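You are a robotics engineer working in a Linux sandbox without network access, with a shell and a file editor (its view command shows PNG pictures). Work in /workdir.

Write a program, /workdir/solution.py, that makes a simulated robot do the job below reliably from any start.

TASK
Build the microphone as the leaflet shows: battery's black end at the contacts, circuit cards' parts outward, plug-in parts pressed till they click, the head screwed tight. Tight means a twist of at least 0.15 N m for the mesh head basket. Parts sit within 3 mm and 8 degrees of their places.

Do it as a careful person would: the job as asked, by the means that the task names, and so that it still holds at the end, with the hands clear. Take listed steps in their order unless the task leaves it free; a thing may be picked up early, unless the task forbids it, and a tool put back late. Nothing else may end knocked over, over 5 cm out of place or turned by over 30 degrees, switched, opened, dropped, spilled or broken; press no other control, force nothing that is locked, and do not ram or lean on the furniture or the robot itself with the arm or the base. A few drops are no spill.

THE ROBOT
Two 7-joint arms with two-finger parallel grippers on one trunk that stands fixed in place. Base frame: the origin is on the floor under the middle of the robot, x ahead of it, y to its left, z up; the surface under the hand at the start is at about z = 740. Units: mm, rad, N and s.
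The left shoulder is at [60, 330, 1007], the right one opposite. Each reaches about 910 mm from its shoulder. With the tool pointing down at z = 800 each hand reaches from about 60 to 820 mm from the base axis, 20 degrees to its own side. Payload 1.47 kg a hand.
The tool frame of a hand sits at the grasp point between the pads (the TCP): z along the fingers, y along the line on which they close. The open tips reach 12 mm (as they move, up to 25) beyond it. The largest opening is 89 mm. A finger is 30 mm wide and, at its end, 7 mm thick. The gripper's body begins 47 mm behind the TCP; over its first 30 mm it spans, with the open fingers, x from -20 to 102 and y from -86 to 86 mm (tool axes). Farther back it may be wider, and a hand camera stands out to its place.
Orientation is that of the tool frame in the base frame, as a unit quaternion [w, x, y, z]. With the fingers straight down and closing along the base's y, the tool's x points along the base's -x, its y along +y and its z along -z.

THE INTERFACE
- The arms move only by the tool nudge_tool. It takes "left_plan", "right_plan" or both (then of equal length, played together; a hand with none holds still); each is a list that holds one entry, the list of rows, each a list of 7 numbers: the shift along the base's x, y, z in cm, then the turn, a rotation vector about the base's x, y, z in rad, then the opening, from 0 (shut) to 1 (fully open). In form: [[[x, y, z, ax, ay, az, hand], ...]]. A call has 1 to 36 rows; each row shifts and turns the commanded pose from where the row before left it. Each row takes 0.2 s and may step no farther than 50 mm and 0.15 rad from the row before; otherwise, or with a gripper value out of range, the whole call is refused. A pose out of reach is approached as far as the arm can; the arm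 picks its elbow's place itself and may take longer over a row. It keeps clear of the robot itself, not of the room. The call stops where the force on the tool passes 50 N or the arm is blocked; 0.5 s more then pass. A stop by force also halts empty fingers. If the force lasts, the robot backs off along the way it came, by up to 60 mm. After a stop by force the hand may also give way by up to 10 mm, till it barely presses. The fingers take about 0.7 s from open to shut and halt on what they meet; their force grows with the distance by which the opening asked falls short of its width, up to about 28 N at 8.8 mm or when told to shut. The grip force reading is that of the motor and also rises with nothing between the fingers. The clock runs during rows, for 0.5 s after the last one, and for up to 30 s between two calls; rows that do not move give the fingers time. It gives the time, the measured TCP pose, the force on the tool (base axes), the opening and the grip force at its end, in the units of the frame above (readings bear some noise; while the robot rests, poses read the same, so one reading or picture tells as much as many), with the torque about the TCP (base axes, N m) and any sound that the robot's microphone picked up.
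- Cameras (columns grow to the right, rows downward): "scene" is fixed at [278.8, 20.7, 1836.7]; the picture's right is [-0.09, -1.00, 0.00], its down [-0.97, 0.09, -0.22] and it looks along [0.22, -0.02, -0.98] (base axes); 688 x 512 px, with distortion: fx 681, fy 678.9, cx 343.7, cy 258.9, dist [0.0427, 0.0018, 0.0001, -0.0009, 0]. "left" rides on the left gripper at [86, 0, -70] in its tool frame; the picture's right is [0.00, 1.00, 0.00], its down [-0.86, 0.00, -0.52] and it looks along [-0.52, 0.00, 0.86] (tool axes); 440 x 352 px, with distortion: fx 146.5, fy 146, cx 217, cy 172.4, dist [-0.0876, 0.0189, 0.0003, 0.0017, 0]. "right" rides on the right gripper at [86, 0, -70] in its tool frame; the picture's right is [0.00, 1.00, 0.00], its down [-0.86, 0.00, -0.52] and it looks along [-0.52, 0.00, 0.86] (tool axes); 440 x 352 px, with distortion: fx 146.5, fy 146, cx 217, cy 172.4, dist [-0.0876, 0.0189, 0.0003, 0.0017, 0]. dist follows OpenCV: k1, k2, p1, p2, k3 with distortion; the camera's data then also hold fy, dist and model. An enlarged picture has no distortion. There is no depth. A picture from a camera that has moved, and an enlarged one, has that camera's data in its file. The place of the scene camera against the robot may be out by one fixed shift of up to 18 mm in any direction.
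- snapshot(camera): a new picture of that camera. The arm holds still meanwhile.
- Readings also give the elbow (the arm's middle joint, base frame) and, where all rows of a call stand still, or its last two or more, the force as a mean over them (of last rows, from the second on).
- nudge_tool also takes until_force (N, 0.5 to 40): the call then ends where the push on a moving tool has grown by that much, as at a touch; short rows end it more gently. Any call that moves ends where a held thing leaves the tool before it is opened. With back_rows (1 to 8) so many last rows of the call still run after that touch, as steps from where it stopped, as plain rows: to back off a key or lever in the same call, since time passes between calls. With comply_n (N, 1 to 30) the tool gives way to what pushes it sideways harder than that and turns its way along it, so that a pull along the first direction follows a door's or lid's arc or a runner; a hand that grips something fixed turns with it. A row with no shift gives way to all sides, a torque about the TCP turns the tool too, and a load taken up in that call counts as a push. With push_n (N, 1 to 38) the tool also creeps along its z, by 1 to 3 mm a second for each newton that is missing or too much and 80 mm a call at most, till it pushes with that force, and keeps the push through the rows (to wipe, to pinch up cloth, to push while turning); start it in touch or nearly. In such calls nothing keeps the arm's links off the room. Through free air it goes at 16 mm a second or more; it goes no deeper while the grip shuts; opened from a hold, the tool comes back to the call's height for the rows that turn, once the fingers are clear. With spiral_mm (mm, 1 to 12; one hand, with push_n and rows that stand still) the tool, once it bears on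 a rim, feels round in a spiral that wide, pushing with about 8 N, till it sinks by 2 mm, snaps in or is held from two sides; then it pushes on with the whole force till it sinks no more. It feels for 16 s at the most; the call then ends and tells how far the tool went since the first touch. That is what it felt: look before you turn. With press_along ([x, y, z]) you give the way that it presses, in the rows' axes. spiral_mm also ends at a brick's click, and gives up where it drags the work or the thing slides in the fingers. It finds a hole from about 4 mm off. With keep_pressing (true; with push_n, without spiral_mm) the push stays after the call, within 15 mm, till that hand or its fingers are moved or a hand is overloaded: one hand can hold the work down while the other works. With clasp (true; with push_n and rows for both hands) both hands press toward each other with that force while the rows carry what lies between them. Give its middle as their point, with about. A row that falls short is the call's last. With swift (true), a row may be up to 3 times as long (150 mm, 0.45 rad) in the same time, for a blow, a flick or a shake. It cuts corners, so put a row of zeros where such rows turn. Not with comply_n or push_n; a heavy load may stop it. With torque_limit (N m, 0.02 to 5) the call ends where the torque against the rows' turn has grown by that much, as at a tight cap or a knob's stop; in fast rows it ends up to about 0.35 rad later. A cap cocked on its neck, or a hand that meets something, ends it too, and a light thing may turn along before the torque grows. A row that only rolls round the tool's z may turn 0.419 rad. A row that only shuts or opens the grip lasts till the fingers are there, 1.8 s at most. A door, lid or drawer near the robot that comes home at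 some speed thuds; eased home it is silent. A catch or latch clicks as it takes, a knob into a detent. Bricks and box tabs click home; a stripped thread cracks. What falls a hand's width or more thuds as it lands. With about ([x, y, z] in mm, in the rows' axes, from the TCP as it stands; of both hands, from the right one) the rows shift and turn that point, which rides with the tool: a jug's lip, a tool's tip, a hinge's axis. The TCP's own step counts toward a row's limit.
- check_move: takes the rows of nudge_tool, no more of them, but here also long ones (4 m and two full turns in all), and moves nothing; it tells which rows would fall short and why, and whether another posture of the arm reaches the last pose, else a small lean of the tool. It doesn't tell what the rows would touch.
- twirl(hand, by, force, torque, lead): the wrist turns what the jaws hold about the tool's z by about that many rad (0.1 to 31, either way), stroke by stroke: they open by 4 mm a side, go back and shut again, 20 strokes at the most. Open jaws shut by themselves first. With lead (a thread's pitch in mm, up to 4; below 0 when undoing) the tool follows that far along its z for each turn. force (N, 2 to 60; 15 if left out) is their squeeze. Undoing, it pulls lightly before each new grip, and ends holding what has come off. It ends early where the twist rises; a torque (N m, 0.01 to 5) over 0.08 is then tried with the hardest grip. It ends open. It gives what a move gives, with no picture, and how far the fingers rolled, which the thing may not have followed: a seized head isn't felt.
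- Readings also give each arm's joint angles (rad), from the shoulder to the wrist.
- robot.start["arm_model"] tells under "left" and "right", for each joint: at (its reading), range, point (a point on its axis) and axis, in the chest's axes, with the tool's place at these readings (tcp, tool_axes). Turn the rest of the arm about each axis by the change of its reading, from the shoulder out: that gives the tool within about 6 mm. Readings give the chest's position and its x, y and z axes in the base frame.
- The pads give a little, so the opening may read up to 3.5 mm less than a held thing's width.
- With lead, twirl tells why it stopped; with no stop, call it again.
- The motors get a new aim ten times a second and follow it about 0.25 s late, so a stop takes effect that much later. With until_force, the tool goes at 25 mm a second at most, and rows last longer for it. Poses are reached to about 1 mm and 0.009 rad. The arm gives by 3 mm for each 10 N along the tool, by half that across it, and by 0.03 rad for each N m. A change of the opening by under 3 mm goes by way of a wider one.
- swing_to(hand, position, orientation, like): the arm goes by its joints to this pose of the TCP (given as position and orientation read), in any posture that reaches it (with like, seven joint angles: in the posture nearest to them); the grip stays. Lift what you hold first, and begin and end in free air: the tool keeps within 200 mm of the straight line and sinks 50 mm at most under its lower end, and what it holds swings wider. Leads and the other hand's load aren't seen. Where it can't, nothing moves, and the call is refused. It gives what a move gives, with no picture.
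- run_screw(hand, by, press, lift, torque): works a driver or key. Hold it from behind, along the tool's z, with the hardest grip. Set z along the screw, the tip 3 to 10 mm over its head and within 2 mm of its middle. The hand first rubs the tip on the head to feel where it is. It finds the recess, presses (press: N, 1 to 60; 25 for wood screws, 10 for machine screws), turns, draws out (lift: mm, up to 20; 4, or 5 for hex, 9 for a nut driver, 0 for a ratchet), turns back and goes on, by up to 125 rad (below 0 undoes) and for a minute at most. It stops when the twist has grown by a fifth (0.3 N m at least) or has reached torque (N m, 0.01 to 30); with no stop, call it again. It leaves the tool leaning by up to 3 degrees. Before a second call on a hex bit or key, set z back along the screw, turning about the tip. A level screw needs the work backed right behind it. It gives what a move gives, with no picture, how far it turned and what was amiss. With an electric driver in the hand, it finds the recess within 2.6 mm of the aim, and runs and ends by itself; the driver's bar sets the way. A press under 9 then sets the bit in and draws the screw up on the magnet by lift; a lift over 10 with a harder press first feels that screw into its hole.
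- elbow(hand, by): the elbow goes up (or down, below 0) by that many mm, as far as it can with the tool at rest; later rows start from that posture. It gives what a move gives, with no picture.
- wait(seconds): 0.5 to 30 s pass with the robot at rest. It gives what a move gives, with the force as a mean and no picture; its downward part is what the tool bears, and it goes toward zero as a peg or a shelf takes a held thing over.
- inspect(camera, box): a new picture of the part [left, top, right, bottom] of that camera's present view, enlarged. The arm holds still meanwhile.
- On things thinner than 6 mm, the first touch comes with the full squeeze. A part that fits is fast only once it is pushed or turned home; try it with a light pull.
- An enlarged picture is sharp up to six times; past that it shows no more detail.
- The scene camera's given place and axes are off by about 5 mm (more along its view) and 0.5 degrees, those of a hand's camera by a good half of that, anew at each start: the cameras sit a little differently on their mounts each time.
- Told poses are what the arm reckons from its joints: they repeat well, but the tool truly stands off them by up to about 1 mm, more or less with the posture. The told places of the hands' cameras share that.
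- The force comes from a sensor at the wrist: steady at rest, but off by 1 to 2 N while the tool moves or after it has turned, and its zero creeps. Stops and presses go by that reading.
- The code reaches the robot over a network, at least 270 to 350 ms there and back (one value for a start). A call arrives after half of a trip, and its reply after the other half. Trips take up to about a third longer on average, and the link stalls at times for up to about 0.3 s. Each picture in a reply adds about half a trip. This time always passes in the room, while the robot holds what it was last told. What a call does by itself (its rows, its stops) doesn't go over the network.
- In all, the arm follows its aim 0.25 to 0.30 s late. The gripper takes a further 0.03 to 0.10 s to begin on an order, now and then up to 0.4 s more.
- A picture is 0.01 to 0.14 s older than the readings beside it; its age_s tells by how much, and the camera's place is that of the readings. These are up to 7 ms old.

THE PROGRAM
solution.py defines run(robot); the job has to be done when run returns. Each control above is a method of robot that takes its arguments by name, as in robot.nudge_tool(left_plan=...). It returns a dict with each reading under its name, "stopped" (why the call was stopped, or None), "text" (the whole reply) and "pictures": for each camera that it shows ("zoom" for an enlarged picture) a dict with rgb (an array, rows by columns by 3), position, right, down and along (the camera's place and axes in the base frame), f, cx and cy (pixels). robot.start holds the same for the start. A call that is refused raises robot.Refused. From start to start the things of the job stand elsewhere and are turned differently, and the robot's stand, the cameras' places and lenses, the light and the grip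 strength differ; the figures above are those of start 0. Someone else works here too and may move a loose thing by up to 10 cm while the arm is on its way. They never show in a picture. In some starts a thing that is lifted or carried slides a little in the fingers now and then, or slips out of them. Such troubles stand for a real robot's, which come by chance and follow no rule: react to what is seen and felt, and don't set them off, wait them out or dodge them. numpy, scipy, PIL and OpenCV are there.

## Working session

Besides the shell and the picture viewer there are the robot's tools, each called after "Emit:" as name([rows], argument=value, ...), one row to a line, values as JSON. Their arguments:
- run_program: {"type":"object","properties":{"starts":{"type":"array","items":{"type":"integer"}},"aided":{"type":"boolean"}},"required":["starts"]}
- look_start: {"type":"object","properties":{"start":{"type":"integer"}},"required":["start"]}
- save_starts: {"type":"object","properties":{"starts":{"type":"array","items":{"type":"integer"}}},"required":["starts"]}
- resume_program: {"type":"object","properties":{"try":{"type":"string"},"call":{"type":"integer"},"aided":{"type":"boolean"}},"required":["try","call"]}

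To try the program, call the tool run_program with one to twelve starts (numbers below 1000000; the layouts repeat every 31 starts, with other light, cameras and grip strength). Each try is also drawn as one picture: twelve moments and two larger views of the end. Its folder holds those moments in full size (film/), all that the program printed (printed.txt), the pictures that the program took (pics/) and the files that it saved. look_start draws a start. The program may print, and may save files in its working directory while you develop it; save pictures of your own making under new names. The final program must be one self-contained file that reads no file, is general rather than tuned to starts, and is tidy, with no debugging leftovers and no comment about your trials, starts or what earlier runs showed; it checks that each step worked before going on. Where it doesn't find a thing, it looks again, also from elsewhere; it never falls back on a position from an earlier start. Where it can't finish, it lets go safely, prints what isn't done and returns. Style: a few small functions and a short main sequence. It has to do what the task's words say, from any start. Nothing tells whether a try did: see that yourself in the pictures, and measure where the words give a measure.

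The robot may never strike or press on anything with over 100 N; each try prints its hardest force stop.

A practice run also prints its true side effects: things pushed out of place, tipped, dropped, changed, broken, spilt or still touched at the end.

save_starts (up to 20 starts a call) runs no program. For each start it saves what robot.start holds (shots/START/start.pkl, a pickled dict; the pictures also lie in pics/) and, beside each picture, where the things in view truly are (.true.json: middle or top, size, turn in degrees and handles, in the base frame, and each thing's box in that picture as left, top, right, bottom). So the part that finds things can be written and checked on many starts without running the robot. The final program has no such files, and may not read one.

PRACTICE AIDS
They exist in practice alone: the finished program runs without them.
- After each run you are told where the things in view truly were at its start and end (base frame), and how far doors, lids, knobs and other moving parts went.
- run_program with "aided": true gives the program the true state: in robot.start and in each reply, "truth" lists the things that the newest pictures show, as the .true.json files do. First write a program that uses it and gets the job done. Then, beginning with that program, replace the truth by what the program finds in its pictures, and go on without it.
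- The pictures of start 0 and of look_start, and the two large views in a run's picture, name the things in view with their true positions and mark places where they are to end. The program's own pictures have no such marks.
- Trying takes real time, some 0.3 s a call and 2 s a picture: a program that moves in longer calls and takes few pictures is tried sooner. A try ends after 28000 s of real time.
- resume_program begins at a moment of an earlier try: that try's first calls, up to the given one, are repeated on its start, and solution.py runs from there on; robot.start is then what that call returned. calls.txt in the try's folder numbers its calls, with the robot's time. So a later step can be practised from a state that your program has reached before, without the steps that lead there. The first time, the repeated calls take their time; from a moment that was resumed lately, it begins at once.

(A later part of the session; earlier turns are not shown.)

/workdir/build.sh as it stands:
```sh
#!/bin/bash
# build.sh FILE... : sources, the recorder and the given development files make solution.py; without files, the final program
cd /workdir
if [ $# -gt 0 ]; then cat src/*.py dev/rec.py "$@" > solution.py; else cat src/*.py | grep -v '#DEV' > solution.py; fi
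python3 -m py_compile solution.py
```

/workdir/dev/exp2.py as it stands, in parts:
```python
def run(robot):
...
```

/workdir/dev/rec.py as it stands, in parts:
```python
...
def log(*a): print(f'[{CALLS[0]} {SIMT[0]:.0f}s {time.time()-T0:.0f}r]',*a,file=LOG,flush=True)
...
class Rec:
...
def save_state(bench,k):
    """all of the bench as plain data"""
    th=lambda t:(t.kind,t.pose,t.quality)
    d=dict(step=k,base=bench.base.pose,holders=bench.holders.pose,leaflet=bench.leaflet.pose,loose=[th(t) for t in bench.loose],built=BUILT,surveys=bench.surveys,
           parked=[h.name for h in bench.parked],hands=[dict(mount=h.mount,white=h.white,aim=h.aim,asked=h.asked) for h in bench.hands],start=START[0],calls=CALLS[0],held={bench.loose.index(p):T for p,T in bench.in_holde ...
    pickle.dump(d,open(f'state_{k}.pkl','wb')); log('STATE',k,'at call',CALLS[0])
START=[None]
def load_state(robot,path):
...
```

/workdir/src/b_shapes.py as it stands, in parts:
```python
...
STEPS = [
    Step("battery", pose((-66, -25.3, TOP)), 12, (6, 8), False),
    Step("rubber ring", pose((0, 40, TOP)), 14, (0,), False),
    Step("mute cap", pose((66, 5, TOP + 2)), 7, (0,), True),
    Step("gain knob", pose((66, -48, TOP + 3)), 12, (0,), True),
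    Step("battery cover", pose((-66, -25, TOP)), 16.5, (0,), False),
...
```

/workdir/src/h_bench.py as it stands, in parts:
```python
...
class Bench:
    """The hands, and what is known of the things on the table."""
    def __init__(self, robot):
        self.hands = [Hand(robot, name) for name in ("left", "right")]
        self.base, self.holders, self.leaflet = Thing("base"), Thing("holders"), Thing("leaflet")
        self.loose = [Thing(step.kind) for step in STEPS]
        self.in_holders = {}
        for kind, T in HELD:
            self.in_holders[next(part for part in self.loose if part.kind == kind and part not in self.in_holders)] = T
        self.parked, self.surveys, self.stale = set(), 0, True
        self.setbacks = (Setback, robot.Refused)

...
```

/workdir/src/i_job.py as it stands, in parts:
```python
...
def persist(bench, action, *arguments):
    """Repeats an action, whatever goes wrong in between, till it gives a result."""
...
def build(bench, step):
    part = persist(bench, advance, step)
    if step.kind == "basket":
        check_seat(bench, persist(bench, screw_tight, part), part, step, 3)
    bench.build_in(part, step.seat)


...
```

```bash
cd /workdir && cat dev/rec.py dev/exp2.py dev/exp4.py tools/lib.py tools/planall.py tools/mkworld.py tools/crops.py tools/det.py tools/st.py; ls runs worlds shots
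```

```text
# ---- development only
import pickle, time, os, traceback
from PIL import Image
np.set_printoptions(precision=2,suppress=True,linewidth=200)
np.set_printoptions(legacy='1.25')
TILES=[]; LOG=open('log.txt','w'); T0=time.time(); CALLS=[0]; TRUTH={}; SIMT=[0]
def log(*a): print(f'[{CALLS[0]} {SIMT[0]:.0f}s {time.time()-T0:.0f}r]',*a,file=LOG,flush=True)
def shortpose(T):
    z=T[:3,2]; return f"({T[0,3]:.1f},{T[1,3]:.1f},{T[2,3]:.1f}) yaw {heading(T[:3,0]):.1f} z({z[0]:.3f},{z[1]:.3f},{z[2]:.2f})"
class Rec:
    def __init__(s,r): s.r=r; s.start=r.start; s.Refused=r.Refused; s.take(r.start)
    def take(s,r):
        SIMT[0]=r.get('t',SIMT[0])
        seen={}
        for t in r.get('truth') or []: seen.setdefault(t['name'],[]).append(t)
        TRUTH.update(seen)
    def __getattr__(s,n):
        f=getattr(s.r,n)
        def g(**k):
            r=f(**k); CALLS[0]+=1; s.take(r)
            extra={a:b for a,b in r.items() if not a.startswith(('left_','right_','chest','left j','right j')) and a not in('text','t','pictures','truth','taken') and b and n not in('inspect',) and not a.startswith('stopped in')}; extra={a:(b[:90] if a=='stopped' else b) for a,b in extra.items()}
            if extra: log('   ',n,{a:b for a,b in k.items() if 'plan' not in a and a not in('like','position','orientation')},extra)
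            return r
        return g
def dumpview(v,name,**more):
    cv2.imwrite(name+'.jpg',v.rgb[...,::-1],[1,96,cv2.IMWRITE_JPEG_SAMPLING_FACTOR,cv2.IMWRITE_JPEG_SAMPLING_FACTOR_444])
    pickle.dump(dict(camera=v.camera,f=v.f,centre=v.centre,tool=v.tool,opening=v.opening,truth=dict(TRUTH),**more),open(name+'.pkl','wb'))
KINDS={'microphone desk base':'base','rubber damping ring':'rubber ring','preamp circuit card':'card','microphone body tube':'tube','brass trim ring':'brass ring','nine volt battery':'battery','microphone frame':'frame','capsule deck':'deck','capsule saddle':'saddle','microphone capsule':'capsule','mesh head basket':'basket','battery cover':'battery cover','gain knob':'gain knob','mute button cap':'mute cap','pop filter':'pop filter'}
def truepose(t):
    s=SHAPES[KINDS[t['name']]]; c=s.centre.copy()
    T=pose(t['centre'])@turn(Z,t['yaw'])
    if t['tilt']>45: T=T@turn(X,90)
    return T@pose(-c)
def trueworld(truth):
    th=[Thing(KINDS[t['name']],truepose(t)) for t in truth if t['name'] in KINDS]
    p=[t for t in th if t.kind=='pop filter'][0]; b=[t for t in th if t.kind=='brass ring'][0]; c=[t for t in th if t.kind=='card']
    far=max(c,key=lambda t:t.pose[1,3]); yaw=heading(p.pose[:3,3]-far.pose[:3,3])-heading(np.array([655,-35,0]))
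    M=turn(Z,yaw); M[:3,3]=b.pose[:3,3]-place(M,[185,5,0]); M[2,3]=749
    th+=[Thing('holders',M),Thing('leaflet',M@pose((50,200,-9)))]
    return th,M
BUILT=[]
def truthof(kind): return [t for n,l in TRUTH.items() for t in l if KINDS.get(n)==kind]
def offtruth(p):
    ts=truthof(p.kind)
    if p.pose is None: return ' NONE'
    if not ts: return ''
    t=min(ts,key=lambda t:norm(p.centre-t['centre'])); e=norm(p.centre-t['centre']); dt=angle(p.pose[:3,2],Z)
    if p.kind in REVERSIBLE: dt=min(dt,180-dt)
    return f" (BAD e{e:.0f} t{dt-t['tilt']:.0f})" if e>4 or abs(dt-t['tilt'])>7 else ''
def truthrel(kind,seat):
    b=truthof('base')
    if not b or not truthof(kind): return ''
    B=truepose(b[0]); S=B@seat; c=place(S,SHAPES[kind].centre); t=min(truthof(kind),key=lambda t:norm(c-t['centre']))
    return f"TRUE off {t['centre']-c} yaw {(t['yaw']-heading(S[:3,0])+45)%90-45:.0f} tilt {t['tilt']} foot {t['foot_top_z'][0]-B[2,3]:.0f}"
def save_state(bench,k):
    """all of the bench as plain data"""
    th=lambda t:(t.kind,t.pose,t.quality)
    d=dict(step=k,base=bench.base.pose,holders=bench.holders.pose,leaflet=bench.leaflet.pose,loose=[th(t) for t in bench.loose],built=BUILT,surveys=bench.surveys,
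           parked=[h.name for h in bench.parked],hands=[dict(mount=h.mount,white=h.white,aim=h.aim,asked=h.asked) for h in bench.hands],start=START[0],calls=CALLS[0],held={bench.loose.index(p):T for p,T in bench.in_holders.items()})
    pickle.dump(d,open(f'state_{k}.pkl','wb')); log('STATE',k,'at call',CALLS[0])
START=[None]
def load_state(robot,path):
    d=pickle.load(open(path,'rb')); now=robot.start; START[0]=robot.start=d['start']; CALLS[0]=d['calls']
    b=Bench(robot); b.base.pose,b.holders.pose,b.leaflet.pose,b.surveys=d['base'],d['holders'],d['leaflet'],d['surveys']
    b.loose=[Thing(k,T) for k,T,q in d['loose']]; b.parked=set()
    b.in_holders={b.loose[k]:T for k,T in d['held'].items()}
    for kind,seat in d['built']: t=Thing(kind); b.loose.append(t); b.build_in(t,seat)
    now=robot.wait(seconds=0.5)
    for h,e in zip(b.hands,d['hands']): h.__dict__.update(e); h.note(now)
    return b,d['step']
def run(robot):
    robot=Rec(robot)
    try:
        if RESUME: bench,first=load_state(robot,RESUME)
        else: START[0]={k:v for k,v in robot.start.items() if k!='truth'}; bench,first=prepare(robot),0
        for k,step in list(enumerate(STEPS))[first:UPTO]:
            save_state(bench,k)
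            for tries in range(3):
                try: build(bench,step); break
                except Setback as e:
                    log('SETBACK',e)
                    if tries==2 or any(h.load for h in bench.hands): raise
        for h in bench.hands: bench.park(h)
    except Exception as e: log(traceback.format_exc()[-1500:]); print('FAILED',repr(e)[:200])
RESUME="/workdir/runs/017_start0/state_13.pkl"; UPTO=15
def run(robot):
    robot=Rec(robot)
    st=pickle.load(open('/workdir/runs/020_start0/state_13.pkl','rb')); now=robot.start; robot.start=st['start']
    h=Hand(robot,'right'); h.note(robot.wait(seconds=0.5)); h.aim=h.pose; h.asked=66
    def tq(tag):
        r=h.reply; log(tag,shortpose(h.pose),r['right_wrist_torque'],h.force,h.opening,r['right_finger_force'],r['stopped'])
    def tr():
        h.view(h.pose[None,:3,3],60); log('     ',[(t['centre'],t['yaw']) for k in('basket','base') for t in truthof(k)])
    def stroke(step,n,**o): h.glide([h.aim@turn(Z,np.degrees(step*k)) for k in range(1,n+1)],**o)
    tq('open'); tr(); h.grip(0); tq('shut')
    stroke(-0.1,10); tq('undo'); tr()
    stroke(0.03,36,torque_limit=0.25); tq('slow .25'); tr()
    h.grip(66); tq('open'); h.grip(0); tq('shut'); stroke(-0.1,10); tq('undo'); tr()
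    stroke(0.14,14,torque_limit=0.2); tq('fast .2'); tr()
    h.grip(66); tq('open'); h.grip(0); tq('shut')
    for k in range(4): stroke(0.03,6); tq('force')
    tr(); h.grip(66); tq('open'); h.line(backed(h.aim,70))
import sys,glob,pickle,os,time
sys.path.insert(0,'/workdir/tools')
exec(''.join(open(f).read() for f in sorted(glob.glob('/workdir/src/*.py'))))
from rect import tile
np.set_printoptions(precision=2,suppress=True,linewidth=200)
def loadview(n,mount=None,hand=True):
    d=pickle.load(open(n+'.pkl','rb'))
    if 'camera' in d:
        rgb=cv2.imread(n+'.jpg')[...,::-1].copy()
        cam=d['camera'] if mount is None else d['tool']@mount
        v=View(rgb,cam,d['f'],d['centre'],d['tool'] if d.get('tool') is not None else np.eye(4),d.get('opening',88))
        if not hand: v.blockers=[]
    else:
        rgb=cv2.imread(n+'.png')[...,::-1].copy()
        v=View(rgb,camera_pose(d),d['f'],(d['cx'],d['cy']),np.eye(4),88); v.blockers=[]
    v.d=d; v.name=n
    return v
def overlay(v,items,k=2,crop=None,gamma=1,others=()):
    im=cv2.resize((255*(v.rgb/255.)**gamma).astype('u1'),None,fx=k,fy=k,interpolation=cv2.INTER_CUBIC)
    for n,(s,T) in enumerate(items):
        p,uv,nn,l=v.outline(s,T,[o for o in items if o[1] is not T]+list(others))
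        for u in (uv+.5)*k-.5: cv2.circle(im,(int(u[0]*16),int(u[1]*16)),10,[(255,0,255),(0,255,255),(255,255,0),(0,255,0)][n%4],-1,cv2.LINE_AA,4)
    if crop is not None:
        c=(v.project(crop[0])*k).astype(int); h=int(crop[1]*v.scale(crop[0])*k)
        im=im[max(0,c[1]-h):c[1]+h,max(0,c[0]-h):c[0]+h]
    return im
def sp(T):
    z=T[:3,2]; return f"({T[0,3]:.2f},{T[1,3]:.2f},{T[2,3]:.2f}) yaw {heading(T[:3,0]):.2f} z({z[0]:.3f},{z[1]:.3f},{z[2]:.2f})"
def fitdims(make,P,free,groups,reach=(2,1,.6,.6),spread=None,sigma=1.0,mounts=True,poseprior=None,verbose=True,viewshift=0):
    """groups: list of dict(T=pose, views=[...], others=[]); each view has .key naming its camera"""
    P=dict(P); keys=sorted({v.key for g in groups for v in g['views'] if v.key}) if mounts else []
    allv=[v for g in groups for v in g['views']]
    nP=len(free); n=nP+6*len(groups)+6*len(keys)+(3*len(allv) if viewshift else 0); P0=dict(P); M={k:np.eye(4) for k in keys}
    for g in groups: g.setdefault('T0',g['T'])
    for v in allv: v.sh=np.zeros(3)
    for w in reach:
        s=make(P); trees=[]
        for f in free:
            e=make({**P,f:P[f]+.02}).edges; trees.append((cKDTree(np.c_[e[:,:3],np.abs(e[:,3:6])*5]),e))
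        ms=[]; W=np.zeros((n,n)); pull=np.zeros(n)
        for i,f in enumerate(free): W[i,i]=1/sigma**2; pull[i]=P0[f]-P[f]
        for gi,g in enumerate(groups):
            T=g['T']; a=nP+6*gi; W[a:a+6,a:a+6]=g.get('W',trust(10,3)); pull[a:a+6]=difference(T,g['T0'],s.centre)
            for v in g['views']:
                off,cl,ln,sl=match_edges(v,s,T,g.get('others',()),w*1.5)
                if not len(off): continue
                rows=s.outline(place(inverse(T),v.eye)); rows=rows[v.shows(place(T,rows[:,:3]),g.get('others',()))]
                J=np.zeros((len(off),n)); J[:,a:a+6]=sl[:,:6]
                if v.key in keys: b=nP+6*len(groups)+6*keys.index(v.key); J[:,b:b+6]=sl[:,7:]
                if viewshift: b=nP+6*len(groups)+6*len(keys)+3*allv.index(v); J[:,b:b+3]=sl[:,7:10]
                for i,(tr,e) in enumerate(trees):
                    k=tr.query(np.c_[rows[:,:3],np.abs(rows[:,3:6])*5])[1]; d=e[k,:3]-rows[:,:3]
                    d-=rows[:,3:6]*np.sum(d*rows[:,3:6],1)[:,None]; d[norm(d)>.1]=0
                    J[:,i]=np.sum((d/.02)@T[:3,:3].T*sl[:,:3],1)
                ms.append((off,cl,ln,J))
        for ki,k in enumerate(keys):
            b=nP+6*len(groups)+6*ki; W[b:b+6,b:b+6]=trust(4,.5); pull[b:b+6]=difference(M[k],np.eye(4))
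        if viewshift:
            for vi,v in enumerate(allv):
                b=nP+6*len(groups)+6*len(keys)+3*vi; W[b:b+3,b:b+3]=np.eye(3)/viewshift**2; pull[b:b+3]=-v.sh
        st=solve_step(ms,np.geomspace(w/2,max(w/4,.15),6),W,pull)
        for i,f in enumerate(free): P[f]+=st[i]
        for gi,g in enumerate(groups): g['T']=nudged(g['T'],st[nP+6*gi:nP+6*gi+6],s.centre)
        for ki,k in enumerate(keys):
            b=nP+6*len(groups)+6*ki; ch=nudged(np.eye(4),st[b:b+6]); M[k]=M[k]@ch
            for v in allv:
                if v.key==k: v.camera=v.camera@ch
        if viewshift:
            for vi,v in enumerate(allv):
                b=nP+6*len(groups)+6*len(keys)+3*vi; v.sh+=st[b:b+3]; v.camera=v.camera@pose(st[b:b+3])
    if verbose:
        print(' '.join(f'{f}={P[f]:.2f}' for f in free))
        for k in keys: d=difference(np.eye(4),M[k]); print(k,d[:3],np.degrees(d[3:]))
    return P,M
__name__='x'
exec(open('/workdir/tools/det.py').read())
def world(n):
    d=pickle.load(open(f'/workdir/worlds/{n}.pkl','rb')); b=Bench(FakeRobot(n))
    b.base.pose=d['base']; b.set_mat(d['mat']); b.leaflet.pose=d['leaflet']
    for p,T in zip(b.loose,d['loose']): p.pose=T
    return b
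def dry(b,step,out):
    """plans only: moves the part as the plans say"""
    for leg in range(4):
        t0=time.time(); part,plan=choose(b,step); t1=time.time()-t0
        tilt=angle(part.pose[:3,2],Z)
        if not plan: out.append(f'**{step.kind} t{tilt:.0f} {part.centre.round()} NOPLAN**'); return part
        h=plan.hand; h.load,h.grasp,h.width=part,inverse(plan.grip),plan.width; held=[Grips(plan.grip[None],np.zeros(1),plan.width)]
        site=seat_site(b,part,step); site.slack=1; put=best_plan([h],held,site)
        txt=f'{step.kind[:7] if step.kind!="battery cover" else "cover"}:{h.name[0]}{plan.cost:.0f}'+(f'/t{tilt:.0f}' if tilt>25 else '')+(f'[{t1:.0f}s]' if t1>8 else '')
        if put: out.append(txt+(f'(w{plan.width})' if plan.cost>5 else '')); h.load=None; return part
        put=first_plan([h],held,relay_sites(b,part,step)); h.load=None
        if not put: out.append('**'+txt+' NOWHERE**'); return part
        part.pose=put.stand.pose@h.grasp; out.append(f'<<{txt} w{plan.width} slopes {angle(plan.stand.pose[:3,2],-Z):.0f},{angle(put.stand.pose[:3,2],-Z):.0f} to {part.centre[:2].round()}>>')
    out.append('**LOOP**'); return part
log=lambda *a:0
if 'planall' in sys.argv[0]:
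  for n in map(int,sys.argv[1:]):
    b=world(n); out=[]; t0=time.time()
    for step in STEPS:
        part=dry(b,step,out)
        if step.kind=='basket':
            part.pose=b.base.pose@shifted(step.seat,5*Z)
            try: h,lean,st=screw_plan(b,part); out.append(f'screw:{h.name[0]}{lean}')
            except Setback: out.append('**NOSCREW**')
        b.build_in(part,step.seat)
    print(n,' '.join(out),'%.0fs'%(time.time()-t0),flush=True)
__name__='x'
exec(open('/workdir/tools/det.py').read())
for a in sys.argv[1:]:
    b,hv=detect('runs/'+a,f'view/d{a}.png'); n=int(a.split('start')[1])%31
    pickle.dump(dict(base=b.base.pose,mat=b.mat,leaflet=b.leaflet.pose,loose=[p.pose for p in b.loose]),open(f'worlds/{n}.pkl','wb'))
__name__='x'
exec(open('/workdir/tools/det.py').read())
RUN={0:'014_start0',4:'014_start4',15:'011_start46',**{s%31:f'012_start{s}' for s in [64,65,67,68,69,71,72,73,74,75,76,79]}}
def world(n):
    d=pickle.load(open(f'/workdir/worlds/{n}.pkl','rb')); b=Bench(FakeRobot(n))
    b.base.pose=d['base']; b.set_mat(d['mat']); b.leaflet.pose=d['leaflet']
    for p,T in zip(b.loose,d['loose']): p.pose=T
    return b
def views(n):
    run='runs/'+RUN[n]
    name=lambda h:(sorted(glob.glob(f'{run}/over_{h}_*.pkl'),key=lambda f:int(f.split('_')[-1][:-4])) or [f'{run}/{h}.pkl']*2)[1][:-4]
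    return [loadview(name(h)) for h in('left','right')]
if len(sys.argv)>1 and ':' in sys.argv[1]:
    ims=[]
    for a in sys.argv[1:]:
        n,kind=a.split(':'); n=int(n); b=world(n); p=next(p for p in b.loose if p.kind==kind)
        v=views(n)[int(p.centre[1]<0)]
        im=overlay(v,b.others(),2,(p.centre,70),.7); im=cv2.resize(im,(400,400)); cv2.putText(im,a,(5,20),0,.6,(255,255,255),2); ims.append(im)
        alltruth(n); print(a,shortpose(p.pose),p.centre,[(t['centre'],t['tilt'],t['yaw']) for t in truthof(kind)])
    while len(ims)%4: ims.append(ims[0]*0)
    cv2.imwrite('view/crops.png',np.vstack([np.hstack(ims[i:i+4]) for i in range(0,len(ims),4)])[...,::-1])
exec(open('/workdir/tools/surv.py').read())
os.chdir('/tmp'); exec(open('/workdir/dev/rec.py').read()); os.chdir('/workdir')
def log(*a): print(*a,flush=True)
def dumpview(*a,**k): pass
class FakeRobot:
    Refused=RuntimeError
    def __init__(s,n): s.start=pickle.load(open(f'/workdir/shots/{n}/start.pkl','rb'))
def alltruth(n):
    th={}
    for c in ['scene','left','right']:
        for t in json.load(open(f'/workdir/shots/{n}/pics/000_{c}.true.json'))['things']: th[(t['name'],tuple(t['centre']))]=t
    TRUTH.clear()
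    for t in th.values(): TRUTH.setdefault(t['name'],[]).append(t)
def detect(run,show=None,which=1):
    t0=time.time(); n=int(run.split('start')[1])%31; b=Bench(FakeRobot(n%20)); alltruth(n) if n<20 else TRUTH.clear()
    name=lambda h:(sorted(glob.glob(f'{run}/over_{h}_*.pkl'),key=lambda f:int(f.split('_')[-1][:-4])) or [f'{run}/{h}.pkl']*2)[which][:-4]
    hv=[(h,loadview(name(h.name))) for h in b.hands]
    for h,v in hv: h.white=mat_tint(v)
    S=[Sight(v,h.white,np.array([600,0,749])) for h,v in hv]
    b.set_mat(find_mat(S)); b.leaflet.pose=find_leaflet(S,b.mat)
    L=log; globals()['log']=lambda *a:L(n,*a,'%.0fs'%(time.time()-t0)) if a[0]=='survey' else 0
    b.find_base(hv); b.read_overviews(hv); globals()['log']=L
    if show:
        items=b.others()+[(SHAPES['mat'],b.mat)]
        ims=[overlay(v,items,1,gamma=.7) for h,v in hv]; cv2.imwrite(show,cv2.resize(np.hstack(ims)[...,::-1],None,fx=.7,fy=.7,interpolation=cv2.INTER_AREA))
    return b,hv
if __name__=='__main__':
    for a in sys.argv[1:]: detect('runs/'+a,f'view/d{a}.png')
__name__='x'
exec(open('/workdir/tools/det.py').read())
class Still:
    Refused=RuntimeError
    def __init__(s,path): s.start=pickle.load(open(path,'rb'))['start']
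    def wait(s,**k): return s.start
def offline(path):
    b,k=load_state(Still(path),path)
    return b,k
runs:
002_start1
003_start1
004_start0
004_start4
005_start4
006_start4
007_start4
008_start4
009_start35
009_start4
010_start33
010_start34
010_start36
010_start37
010_start38
010_start40
010_start41
010_start42
010_start43
010_start44
010_start45
010_start46
011_start46
012_start64
012_start65
012_start67
012_start68
012_start69
012_start71
012_start72
012_start73
012_start74
012_start75
012_start76
012_start79
013_start0
013_start4
014_start0
014_start4
015_start0
016_start0
017_start0
018_start0
019_start0
020_start0
021_start0
022_start0
023_start0

shots:
0
1
10
11
12
13
14
15
16
17
18
19
2
3
4
5
6
7
8
9

worlds:
0.pkl
10.pkl
11.pkl
12.pkl
13.pkl
14.pkl
15.pkl
17.pkl
2.pkl
3.pkl
4.pkl
5.pkl
6.pkl
7.pkl
9.pkl
```

```bash
cd /workdir && python3 - <<'E'
import re
s=open('src/h_bench.py').read()
s=s.replace("self.parked, self.surveys, self.stale = set(), 0, True","self.parked, self.uncalibrated, self.surveys, self.stale = set(), [], 0, True")
open('src/h_bench.py','w').write(s)
s=open('dev/rec.py').read()
s=s.replace("    return b,d['step']","    b.stale=False\n    return b,d['step']")
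open('dev/rec.py','w').write(s)
open('dev/exp2.py','w').write('''def run(robot):
    robot=Rec(robot); done=0
    try:
        if RESUME: bench,first=load_state(robot,RESUME)
        else:
            START[0]={k:v for k,v in robot.start.items() if k!='truth'}; bench,first=Bench(robot),0
            persist(bench,prepare)
        for k,step in list(enumerate(STEPS))[first:UPTO]:
            save_state(bench,k); build(bench,step); done=k+1
        persist(bench,withdraw)
    except Exception as e: log(traceback.format_exc()[-1500:]); print('FAILED',repr(e)[:200])
    print('done',done,'calls',CALLS[0],'sim',SIMT[0],'real',round(time.time()-T0))
RESUME=None; UPTO=15
''')
E
./build.sh dev/exp2.py && cat > tools/showlog.sh <<'E'
#!/bin/bash
cut -c1-${2:-220} /workdir/runs/$1/log.txt | grep -v "arrive miss\|^left_\|^right_\|^  \|  went\|  route\|STATE\|   local\|refit base\|at part\|tighten\|   push\|nudge_tool {'until\|nudge_tool {'push"
E
chmod +x tools/showlog.sh; free -m; nproc
```

```text
               total        used        free      shared  buff/cache   available
Mem:            3984         342        3549          13         316        3641
Swap:              0           0           0
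2
```

Emit:
run_program(starts=[1,2], aided=true)

```text
start 1: the program ran to its end; ended at 1144 s after 619 calls; force stops 0; side effects: none; picture: runs/024_start1/film.png
truly, at the start (base frame, mm): microphone desk base middle [550.0, -110.0, 768.0], turned -90.0 degrees; rubber damping ring middle [671.0, 38.0, 756.0], turned 40.0 degrees; preamp circuit card middle [631.0, 150.0, 780.0], turned -90.0 degrees; preamp circuit card middle [631.0, 225.0, 780.0], turned -90.0 degrees; microphone body tube middle [496.0, 89.0, 785.0], turned 111.0 degrees; brass trim ring middle [535.0, -295.0, 765.0], turned -90.0 degrees; nine volt battery middle [560.0, 198.0, 758.0], turned -53.0 degrees; microphone frame middle [723.0, 197.0, 796.0], turned -101.0 degrees; capsule deck middle [602.0, 323.0, 756.0], turned -84.0 degrees; capsule saddle middle [468.0, 300.0, 761.0], turned 178.0 degrees; microphone capsule middle [355.0, -32.0, 760.0], turned -135.0 degrees; mesh head basket middle [340.0, -252.0, 781.0], turned -56.0 degrees; battery cover middle [689.0, -42.0, 760.0], turned 113.0 degrees; gain knob middle [607.0, -289.0, 758.0], turned 119.0 degrees; mute button cap middle [654.0, -345.0, 756.0], turned 169.0 degrees; pop filter middle [595.0, -430.0, 850.0], turned -90.0 degrees
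truly, at the end (base frame, mm): microphone desk base middle [551.0, -110.0, 768.0], turned -90.0 degrees; rubber damping ring middle [591.0, -110.0, 780.0], turned 147.0 degrees; preamp circuit card middle [583.0, -109.0, 844.0], turned -89.0 degrees; preamp circuit card middle [598.0, -109.0, 844.0], turned 91.0 degrees; microphone body tube middle [591.0, -110.0, 843.0], turned 79.0 degrees; brass trim ring middle [591.0, -109.0, 887.0], turned -29.0 degrees; nine volt battery middle [525.0, -44.0, 782.0], turned -90.0 degrees; microphone frame middle [591.0, -110.0, 831.0], turned 91.0 degrees; capsule deck middle [591.0, -110.0, 889.0], turned 91.0 degrees; capsule saddle middle [591.0, -110.0, 898.0], turned -90.0 degrees; microphone capsule middle [591.0, -110.0, 923.0], turned -89.0 degrees; mesh head basket middle [591.0, -110.0, 928.0], turned -108.0 degrees; battery cover middle [526.0, -44.0, 784.0], turned 90.0 degrees; gain knob middle [503.0, -176.0, 785.0], turned -120.0 degrees; mute button cap middle [556.0, -176.0, 783.0], turned 90.0 degrees; pop filter middle [506.0, -110.0, 874.0], turned 90.0 degrees
no free way for the left hand
the card does not go in
done 15 calls 619 sim 1144.1 real 1321

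start 2: the program ran to its end; ended at 1507 s after 871 calls; force stops 0; side effects: none; picture: runs/024_start2/film.png
truly, at the start (base frame, mm): microphone desk base middle [626.0, -28.0, 768.0], turned 73.0 degrees; rubber damping ring middle [390.0, 306.0, 747.0], turned 131.0 degrees; preamp circuit card middle [681.0, 250.0, 780.0], turned -90.0 degrees; preamp circuit card middle [681.0, 325.0, 780.0], turned -90.0 degrees; microphone body tube middle [616.0, 272.0, 785.0], turned 17.0 degrees; brass trim ring middle [585.0, -195.0, 765.0], turned -90.0 degrees; nine volt battery middle [490.0, 186.0, 758.0], turned 173.0 degrees; microphone frame middle [843.0, 216.0, 762.0], turned -82.0 degrees; capsule deck middle [631.0, 348.0, 758.0], turned 85.0 degrees; capsule saddle middle [483.0, 393.0, 761.0], turned 7.0 degrees; microphone capsule middle [481.0, 15.0, 754.0], turned -68.0 degrees; mesh head basket middle [784.0, -201.0, 766.0], turned -95.0 degrees; battery cover middle [729.0, 359.0, 760.0], turned -14.0 degrees; gain knob middle [773.0, -110.0, 749.0], turned 88.0 degrees; mute button cap middle [556.0, -350.0, 756.0], turned -142.0 degrees; pop filter middle [645.0, -330.0, 850.0], turned -90.0 degrees
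truly, at the end (base frame, mm): microphone desk base middle [626.0, -28.0, 768.0], turned 73.0 degrees; rubber damping ring middle [588.0, -17.0, 780.0], turned 54.0 degrees; preamp circuit card middle [595.0, -18.0, 844.0], turned 72.0 degrees; preamp circuit card middle [581.0, -14.0, 844.0], turned -107.0 degrees; microphone body tube middle [588.0, -16.0, 843.0], turned -30.0 degrees; brass trim ring middle [588.0, -17.0, 887.0], turned 132.0 degrees; nine volt battery middle [631.0, -98.0, 782.0], turned 72.0 degrees; microphone frame middle [588.0, -16.0, 831.0], turned 73.0 degrees; capsule deck middle [588.0, -16.0, 889.0], turned 74.0 degrees; capsule saddle middle [588.0, -16.0, 898.0], turned 73.0 degrees; microphone capsule middle [588.0, -16.0, 925.0], turned 73.0 degrees; mesh head basket middle [588.0, -16.0, 928.0], turned -108.0 degrees; battery cover middle [630.0, -99.0, 784.0], turned 73.0 degrees; gain knob middle [691.0, 21.0, 785.0], turned 115.0 degrees; mute button cap middle [641.0, 36.0, 783.0], turned 73.0 degrees; pop filter middle [669.0, -41.0, 874.0], turned -107.0 degrees
the mute cap is not where it was seen
the battery cover does not go in
the battery cover does not go in
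the frame is not where it was seen
the pop filter does not go in
the pop filter does not go in
the pop filter does not go in
done 15 calls 871 sim 1506.5 real 1764
```

```bash
cd /workdir; tools/showlog.sh 024_start1 200
```

```text
[36 8s 53r] base found 0.7748716143173686 (548.9,-109.0,747.9) yaw -89.9 z(-0.001,0.005,1.00)
[43 59s 75r] calib left base 4 (549.9,-109.7,747.7) yaw -90.0 z(-0.004,-0.002,1.00) [-2.71 -1.54  3.25 -0.05 -0.2  -0.11]
[50 81s 93r] calib right base 4 (549.9,-110.0,748.6) yaw -90.0 z(-0.001,-0.002,1.00) [ 2.19  0.64 -2.88 -0.17 -0.15  0.09]
[87 95s 140r] survey base 0.64 mat (529.5,-109.3,749.0) yaw -90.0 z(0.000,-0.000,1.00)
[87 95s 197r] survey battery 0.23 rubber ring 0.73 mute cap 0.76 gain knob 0.79 battery cover 0.78 frame 0.62 tube 0.66 deck 0.50 saddle 0.66 capsule 0.44 basket 0.34 (BAD e9 t-1)
[87 95s 200r] ===== battery left 1.3 26.4 [ 0.   -9.69 10.76] lean 15 slope 15 46.4
[93 156s 234r] examine battery ['2578/0.52', '2578/0.52', '240/0.09', '552/0.15', '0/0.00', '855/0.27'] (559.7,197.9,748.6) yaw -53.6 z(-0.007,-0.007,1.00) [-0.95 -0.39 -0.49  0.19 -0.5  -1.57]
[98 166s 246r] hold 0.68 0.69 26.3 [-0.02  0.01 -0.22  0.08  0.05  0.16] [ 0.2   0.01 -0.51  0.07  0.06  0.15]
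[105 173s 261r] hold 0.66 0.68 26.3 [ 0.16 -0.03 -0.18  0.02  0.39 -0.08] [ 0.51 -0.05 -0.61  0.01  0.52 -0.08]
[111 183s 272r] touch: left -1.2 of 6.0 [ 0.4  0.1 -0.2]
[111 183s 272r] pushed: left -1.2  [ 0.4  0.1 -0.2] [-0.6   0.34  4.81  0.01  0.2   0.41]
[115 186s 277r] SEAT battery [0.7  0.65 0.26] [ 0.04  0.16  0.79 -0.14 -0.98 -0.02] TRUE off [0.35 1.   1.8 ] yaw -0 tilt 0 foot 25
[115 186s 288r] ===== rubber ring left 1.2 43.7 [0. 0. 4.] lean 0 slope 1 63.7
[120 205s 309r] examine rubber ring ['4290/0.67', '4237/0.66', '4265/0.66'] (670.7,37.7,748.7) yaw 40.3 z(-0.011,0.001,1.00) [ 0.32 -1.3  -0.35  0.48 -0.61  0.01]
[125 213s 320r] hold 0.75 0.78 44.0 [ 0.01  0.04 -0.2   0.01  0.01  0.15] [ 0.37  0.03 -0.57 -0.    0.08  0.14]
[132 223s 337r] hold 0.71 0.74 44.0 [ 0.09 -0.02 -0.09  0.03  0.16  0.13] [ 0.46 -0.03 -0.47  0.03  0.24  0.14]
[135 230s 345r] touch: left 1.1 of 14.0 [ 0.2 -0.1  0.6]
[136 233s 351r] pushed: left 1.0  [-2.7  2.4  7.3] [ 0.01  0.05  0.99  0.31  0.11 -0.07]
[140 236s 357r] SEAT rubber ring [0.76 0.73] [ 0.22  0.07  0.58 -0.6   0.67  0.05] TRUE off [ 0.  -0.   1.5] yaw -33 tilt 0 foot 25
[140 236s 359r] ===== mute cap right 0.5 17.8 [0.  0.  5.5] lean 0 slope 0 37.8
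[146 263s 381r] examine mute cap ['1305/0.74', '1304/0.74', '1075/0.61', '951/0.47', '888/0.54', '1306/0.74', '886/0.53', '490/0.30', '463/0.28'] (654.2,-344.9,748.9) yaw -10.9 z(0.001,-0.001,1.00) [ 
[154 275s 394r] hold 0.93 0.87 18.1 [-0.12 -0.03 -0.19  0.1   0.39  0.12] [-0.04 -0.03 -0.31  0.09  1.51  0.13]
[161 283s 411r] hold 0.87 0.92 18.1 [-0.03 -0.02 -0.01  0.05  0.09  0.21] [ 0.05 -0.02 -0.15  0.05  2.27  0.21]
[167 293s 423r] touch: left 1.5 of 7.0 [ 1.1  0.7 -2.2]
[167 293s 423r] pushed: left 1.5 snap [ 1.1  0.7 -2.2] [ 0.83  0.35  1.46 -0.03 -0.17 -0.  ]
[171 296s 428r] SEAT mute cap [0.8  0.76] [ 0.08 -0.76  0.25  1.28 -0.23 -0.52] TRUE off [0.   0.   1.65] yaw 0 tilt 0 foot 27
[171 296s 432r] ===== gain knob right 0.9 25.3 [0. 0. 3.] lean 0 slope 1 45.3
[176 307s 442r] examine gain knob ['1910/0.79', '1919/0.79', '1033/0.58', '678/0.32', '452/0.24', '468/0.25', '450/0.24', '465/0.24', '459/0.26'] (606.8,-288.7,748.9) yaw -1.2 z(0.009,-0.007,1.00) [-0
[184 319s 453r] hold 0.72 0.76 25.2 [-0.16 -0.02 -0.33  0.08  0.95  0.1 ] [ 0.09 -0.07 -0.65  0.02  1.53  0.1 ]
[191 328s 469r] hold 0.79 0.80 25.2 [ 0.02 -0.    0.01 -0.01  0.1   0.09] [ 0.13 -0.01 -0.09 -0.01  0.3   0.09]
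[197 338s 480r] touch: left 10.1 of 12.0 [-0.1  0.  -0.3]
[199 342s 487r] pushed: left 0.3 snap [-0.5 -0.8  0.2] [-0.35 -0.31  0.32 -0.16 -0.12 -0.14]
[203 344s 492r] SEAT gain knob [0.77 0.73] [ 0.15  0.05  1.32 -0.04 -0.51 -0.03] TRUE off [0.   0.   1.15] yaw -30 tilt 0 foot 28
[203 344s 494r] ===== battery cover right 0.6 40.6 [0. 0. 5.] lean 0 slope 1 60.6
[208 354s 504r] examine battery cover ['5444/0.74', '4019/0.49', '4039/0.49', '5440/0.73', '5441/0.73', '755/0.09', '760/0.09', '766/0.09', '1192/0.16', '1174/0.15'] (688.8,-41.8,748.6) yaw 113.1 z(0.
[217 367s 518r] hold 0.84 0.84 40.3 [ 0.01  0.06  0.03 -0.01 -0.11  0.09] [-0.01  0.06  0.05 -0.01 -0.11  0.09]
[225 374s 530r] hold 0.83 0.79 40.3 [-0.03 -0.01  0.02  0.01 -0.02  0.03] [ 0.5  -0.01 -1.85 -0.05 -5.08 -0.04]
[228 381s 537r] touch: left 0.3 of 16.5 [ 1.3  0.7 -1.7]
[229 384s 543r] pushed: left 0.2 snap [-3.4 -1.6  7.9] [-0.36  0.09  0.16 -0.08  0.    0.15]
[233 387s 549r] SEAT battery cover [0.84 0.78] [-0.08  0.03  0.4  -0.24  0.5   0.1 ] TRUE off [0.   0.   1.25] yaw 0 tilt 0 foot 25
[233 387s 552r] ===== frame left 1.0 16 [ 2.7  -0.   61.92] lean 15 slope 15 36
[237 404s 565r] SETBACK no free way for the left hand
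[237 404s 565r] ===== frame left 1.0 16 [-2.7   0.   61.92] lean 15 slope 15 36
[241 413s 575r] examine frame ['3900/0.42', '3954/0.43'] (722.9,196.5,739.7) yaw 79.0 z(-0.000,0.004,1.00) [ 0.63 -1.1  -0.39 -0.15  0.21  0.19]
[249 427s 588r] hold 0.67 0.68 15.9 [ 0.16 -0.05  0.37  0.13  0.14  0.14] [ 0.04 -0.05  0.53  0.13  0.2   0.14]
[258 440s 608r] hold 0.65 0.66 15.9 [ 0.06 -0.02  0.08  0.11 -0.31  0.17] [ 0.13 -0.02 -0.01  0.11 -0.35  0.17]
[264 451s 620r] touch: left -0.2 of 12.0 [-0.2  0.2  0.2]
[265 454s 625r] pushed: left -1.7 snap [-6.1  3.6 13.8] [ 0.45 -0.55 -1.65 -0.24 -0.11  0.55]
[267 458s 630r]    short [ 1.04 -0.24  9.68  0.    0.    0.  ] [ 1.22  0.87 -1.    1.31  0.98  1.27  1.76]
[269 458s 632r] SEAT frame [0.67 0.5 ] [ 0.22  0.11 -0.37 -0.53  0.24  0.84] TRUE off [ 0. -0.  1.] yaw 1 tilt 0 foot 27
[269 458s 635r] ===== card left 0.9 2 [ 5.05 -0.   54.68] lean 15 slope 15 22
[274 473s 646r] examine card ['730/0.32'] (635.3,150.0,748.8) yaw -90.1 z(-0.043,-0.003,1.00) [ 0.2  -0.76 -0.34  0.15 -0.47 -0.08]
[282 484s 657r] hold 0.89 0.89 1.9 [ 0.09 -0.07  0.05  0.07  0.18  0.06] [ 0.25 -0.07 -0.2   0.07  0.37  0.06]
[289 491s 666r] hold 0.83 0.83 1.9 [ 0.05 -0.03  0.02  0.   -0.04  0.11] [ 0.01 -0.03  0.08  0.01 -0.11  0.11]
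[295 502s 675r] touch: left 43.5 of 44.0 [ 0.   0.2 -0.4]
[297 513s 689r] pushed: left -7.3  [ 1.1 -1.   0.2] [ 0.57 -0.27 14.7  -1.11 -1.29 -0.38]
[301 516s 694r] SEAT card [0.71 0.65 0.55 0.51 0.48 0.47 0.45 0.43 0.43] [-0.17  0.04  0.45  0.93 -0.36  0.99] TRUE off [-1.02  1.    0.7 ] yaw 1 tilt 0 foot 65
[301 516s 695r] ===== card left 0.9 2 [-5.05  0.   54.68] lean 15 slope 15 22
[306 528s 704r] examine card ['941/0.39'] (634.6,225.1,748.8) yaw -89.9 z(-0.039,-0.005,1.00) [-0.11 -0.44 -0.28  0.34 -0.16  0.05]
[313 538s 714r] hold 0.79 0.81 1.9 [ 0.09 -0.01  0.12 -0.02 -0.03  0.12] [-0.12 -0.    0.56 -0.02 -0.18  0.12]
[320 550s 728r] hold 0.82 0.83 1.9 [ 0.01 -0.1   0.05  0.08 -0.12  0.15] [-0.15 -0.1   0.33  0.07 -0.24  0.15]
[323 556s 733r] touch: left 44.2 of 44.0 [-0.3  0.   0.5]
[325 575s 762r] pushed: left 42.3  [-1.6 -3.9  8.9] [ 1.86  0.34 64.28 -0.79 -0.28 -1.44]
[327 578s 767r] SETBACK the card does not go in
[335 584s 776r] hold 0.45 0.87 1.9 [ 0.16 -0.1   0.09  0.03  0.05  0.17] [-2.24 -0.04 -1.51 -0.02 -4.86  0.17]
[339 592s 782r] touch: left 42.9 of 44.0 [-0.1  0.1 -0.7]
[341 613s 810r]    short [-1.4  -0.9  51.7   0.01 -0.01 -0.02] [ 0.86  0.7  -0.36  1.34  0.62  1.01 -1.24]
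[341 613s 810r] pushed: left -8.7  [-1.7 -1.5  7.9] [ 0.47  0.04 13.28 -0.58  0.53  1.33]
[343 617s 814r]    short [ 0.04 -3.57  7.84 -0.01 -0.   -0.02] [ 0.85  0.65 -0.38  1.36  0.59  1.05 -1.22]
[345 617s 815r] SEAT card [0.74 0.58 0.5  0.43 0.45 0.44 0.43 0.3  0.28] [ 0.43 -0.08 -0.92 -0.64  0.64  0.56] TRUE off [1.02 1.   0.7 ] yaw 1 tilt 0 foot 65
[345 617s 816r] ===== tube right 0.5 48 [ 0.  0. 26.] lean 0 slope 0 68
[351 641s 829r] examine tube ['4135/0.35', '4144/0.34', '0/0.00', '75/0.01', '0/0.00', '0/0.00'] (496.4,88.8,749.5) yaw 2.6 z(-0.001,0.002,1.00) [ 0.79 -1.14  0.55  0.03 -0.24  0.  ]
[358 651s 837r] hold 0.62 0.65 48.1 [ 0.27  0.04  0.9  -0.15 -0.2   0.14] [-0.04  0.04  1.22 -0.15 -0.17  0.15]
[366 659s 845r] hold 0.64 0.65 48.1 [-0.03 -0.01  0.04 -0.01 -0.03  0.28] [-0.1  -0.01  0.1  -0.01 -0.03  0.28]
[372 673s 855r] touch: left -1.1 of 76.0 [0.3 0.4 0.6]
[373 676s 858r] pushed: left -1.1  [-2.3  0.7  7. ] [-0.16  0.08 -1.08  0.3   0.15 -0.26]
[377 679s 862r] SEAT tube [0.73 0.67] [-0.19 -0.18 -0.44  0.3  -0.12 -0.36] TRUE off [ 0.  -0.   0.8] yaw -11 tilt 0 foot 59
[377 679s 866r] ===== deck left 1.0 43 [ 1.42 -0.    6.46] lean 15 slope 2 63
[383 698s 878r] examine deck ['6699/0.72', '6699/0.72', '6699/0.72', '5157/0.54', '5149/0.54', '6699/0.72', '6699/0.72', '5155/0.55', '5180/0.55', '5050/0.53', '5129/0.54'] (601.8,320.8,747.2) yaw 95.
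[391 712s 889r] hold 0.55 0.74 42.9 [-0.18 -0.01 -0.38 -0.08  2.18  0.11] [ 0.49 -0.04 -1.52 -0.32  8.85  0.08]
[398 724s 905r] hold 0.72 0.72 42.9 [ 0.04  0.02 -0.04 -0.02  0.1   0.09] [ 0.09  0.02 -0.1  -0.02  0.11  0.09]
[404 735s 916r] touch: left 0.9 of 8.0 [ 0.6 -0.4  0.5]
[404 735s 916r] pushed: left 0.9 snap [ 0.6 -0.4  0.5] [ 0.33 -0.34  0.87 -0.56 -0.07  0.21]
[408 738s 920r] SEAT deck [0.78 0.75] [ 0.44 -0.16  0.03 -0.8   0.25  0.43] TRUE off [ 0.  -0.   1.6] yaw 1 tilt 0 foot 131
[408 738s 921r] ===== saddle left 1.4 13 [-2.72  0.   21.8 ] lean 15 slope 15 33
[413 748s 929r] examine saddle ['1106/0.61', '1111/0.61', '1106/0.61', '325/0.19', '763/0.41', '330/0.20', '323/0.16', '539/0.23', '133/0.06'] (467.7,299.9,748.3) yaw 178.4 z(-0.008,-0.000,1.00) [-0.0
[420 759s 938r] hold 0.60 0.60 13.3 [-0.29 -0.12 -0.15  0.12 -0.48 -0.01] [-0.28 -0.12 -0.24  0.12 -0.69 -0.02]
[427 768s 952r] hold 0.60 0.60 13.3 [ 0.03 -0.05 -0.07  0.08  0.17  0.04] [ 0.06 -0.05 -0.11  0.08  0.27  0.04]
[431 776s 959r] touch: left 1.5 of 8.0 [-0.1  0.3 -0.8]
[431 776s 959r] pushed: left 1.5 snap [-0.1  0.3 -0.8] [-0.04 -0.21  1.52 -0.32 -0.01 -0.65]
[435 778s 964r] SEAT saddle [0.82 0.76] [ 0.19 -0.03  1.44  0.06  0.32 -0.56] TRUE off [ 0.   -0.    2.55] yaw -0 tilt 0 foot 137
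[435 778s 966r] ===== capsule right 0.2 9.8 [-0.  0. 14.] lean 0 slope 3 29.8
[441 798s 981r] examine capsule ['1037/0.63', '1038/0.63', '947/0.52', '7/0.00', '475/0.21', '0/0.00', '0/0.00'] (355.2,-32.2,739.7) yaw 44.7 z(0.005,-0.005,1.00) [ 0.58 -0.3  -2.55 -1.85 -2.11 -1.09]
[449 811s 992r] hold 0.75 0.80 10.0 [ 0.06  0.01  0.02 -0.04 -0.49  0.01] [ 0.34  0.01 -0.26 -0.04 -1.56  0.01]
[456 818s 1003r] hold 0.81 0.81 10.0 [ 0.03  0.02  0.   -0.06 -0.44  0.13] [ 0.24  0.02 -0.22 -0.06 -1.2   0.12]
[462 828s 1012r] touch: left 2.2 of 7.0 [0.4 0.8 0.2]
[462 828s 1012r] pushed: left 2.2 snap [0.4 0.8 0.2] [ 0.2   0.27  2.18  0.2  -0.02  0.67]
[466 831s 1017r] SEAT capsule [0.41 0.38] [-0.21  0.07  1.36 -0.17 -1.04  0.4 ] TRUE off [ 0.   -0.    2.02] yaw 1 tilt 0 foot 155
[466 831s 1024r] ===== brass ring right 2.4 51.6 [0. 0. 2.] lean 0 slope 0 71.6
[471 850s 1036r] examine brass ring ['2376/0.34'] (535.1,-294.6,760.7) yaw 0.0 z(0.008,0.001,1.00) [ 0.65 -0.26 -0.21 -0.1   0.45 -0.  ]
[477 859s 1044r] hold 0.76 0.82 51.1 [ 0.03  0.05 -0.29  0.13 -0.18  0.04] [ 0.5   0.04 -0.77  0.1  -0.18  0.04]
[484 866s 1053r] hold 0.82 0.87 51.1 [ 0.1   0.05 -0.15  0.1   0.19  0.05] [ 0.51  0.05 -0.59  0.1   0.27  0.05]
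[490 879s 1062r] touch: left -1.2 of 13.0 [ 0.   0.2 -0.2]
[490 879s 1062r] pushed: left -1.2  [ 0.   0.2 -0.2] [-0.32 -0.24  0.83  0.13 -0.16 -0.09]
[494 882s 1065r] SEAT brass ring [0.78 0.74] [ 0.05 -0.04  0.5  -0.32 -0.82 -0.11] TRUE off [0.   1.   1.05] yaw -30 tilt 0 foot 135
[494 882s 1066r] ===== basket right 0.4 50.8 [ 0.    9.26 19.47] lean 30 slope 19 70.8
[499 898s 1078r] examine basket ['4637/0.55', '2681/0.35', '4591/0.55', '1467/0.16', '0/0.00', '0/0.00', '0/0.00', '491/0.05'] (347.8,-251.7,746.4) yaw 88.4 z(-0.197,-0.000,0.98) [-1.77 -0.51 -7.42  0
[506 909s 1087r] hold 0.72 0.74 50.3 [ 0.43  0.03  0.4  -0.13  0.3   0.18] [ 0.72  0.04 -0.02 -0.05  1.16  0.15]
[514 917s 1099r] hold 0.73 0.73 50.3 [ 0.1  -0.05  0.06  0.02  0.26  0.16] [ 0.16 -0.05  0.04  0.03  0.35  0.16]
[520 930s 1109r] touch: left -0.4 of 0.0 [-0.1  0.2 -0.5]
[520 930s 1109r] pushed: left -0.4  [-0.1  0.2 -0.5] [-0.62 -0.66  6.6  -0.18 -0.2  -0.2 ]
[524 933s 1114r] SEAT basket [0.62 0.57 0.41] [ 0.25 -0.26  4.88 -0.1  -0.05  0.06] TRUE off [ 0.   -0.    5.65] yaw -6 tilt 0 foot 148
[524 933s 1115r] screw plan 1.9708414208514373e-05 right 0
[529 944s 1121r] basket seen [ 0.31 -0.56  1.67 -0.    0.    0.  ] (0.6163554454849915, 606.7742645322528)
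[535 956s 1133r] stroke 0 twist 0.001 [-3.6  0.9  1.7] 50.7 
[539 968s 1146r] stroke 1 twist 0.011 [-3.4  3.5 -0.8] 50.0 
[543 981s 1158r] stroke 2 twist 0.021 [-3.3  2.8 -0.9] 51.1 
[547 993s 1169r] stroke 3 twist 0.001 [-2.6  3.   2.2] 50.7 
[551 1005s 1181r] stroke 4 twist 0.031 [-3.6  1.8 -4.1] 50.0 
[555 1019s 1198r] stroke 5 twist 0.032 [-8.4  3.6  7.2] 50.7 
[559 1032s 1216r] stroke 6 twist 0.001 [-6.7  4.  -2.6] 50.7 
[563 1045s 1231r] stroke 7 twist 0.022 [-8.4  3.3  7.8] 50.0 
[567 1058s 1246r] stroke 8 twist 0.091 [-6.2  2.4 -3.3] 50.7 
[571 1068s 1254r]     nudge_tool {'torque_limit': 0.13} {'stopped': 'stopped in row 2 (right hand): the torque grew by the amount asked; the commanded pose is '}
[571 1068s 1254r] stroke 9 twist -0.001 [-4.   0.7  1.9] 50.7 stopped in row 2 (right hand): the torque grew by the amount asked; th
[584 1084s 1273r] stroke 10 twist 0.350 [-0.5 -0.4 -0.2] 50.7 
[588 1088s 1277r] SEAT basket [0.58 0.55 0.24] [ 0.78  0.52  1.33 -0.69  0.54  0.22] TRUE off [ 0.   -0.    1.65] yaw -18 tilt 0 foot 143
[588 1088s 1280r] ===== pop filter right 1.1 10 [ -0.   0. 175.] lean 0 slope 0 30
[593 1102s 1287r] examine pop filter ['3313/0.75'] (595.6,-424.8,751.0) yaw -90.1 z(0.001,-0.030,1.00) [ 1.2   1.54  0.11  1.7   0.07 -0.1 ]
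[600 1110s 1295r] hold 0.81 0.85 10.0 [ 0.32  0.13 -0.16 -0.09  0.27  0.11] [-3.31  0.03 -0.25 -0.01 -3.48  0.11]
[608 1122s 1305r] hold 0.70 0.70 10.0 [ 1.34  0.04 -0.11 -0.05  1.   -0.05] [ 1.32  0.04 -0.08 -0.05  1.03 -0.05]
[614 1134s 1313r] touch: left -0.3 of 12.0 [0.7 2.7 0.3]
[614 1134s 1313r] pushed: left -0.3 snap [0.7 2.7 0.3] [-0.6  -0.5  -0.28 -0.26  0.19  0.08]
[618 1137s 1317r] SEAT pop filter [0.72 0.68] [ 0.06  0.46  0.8  -0.61  0.2   0.2 ] TRUE off [0.   0.   1.08] yaw 0 tilt 0 foot 27
```

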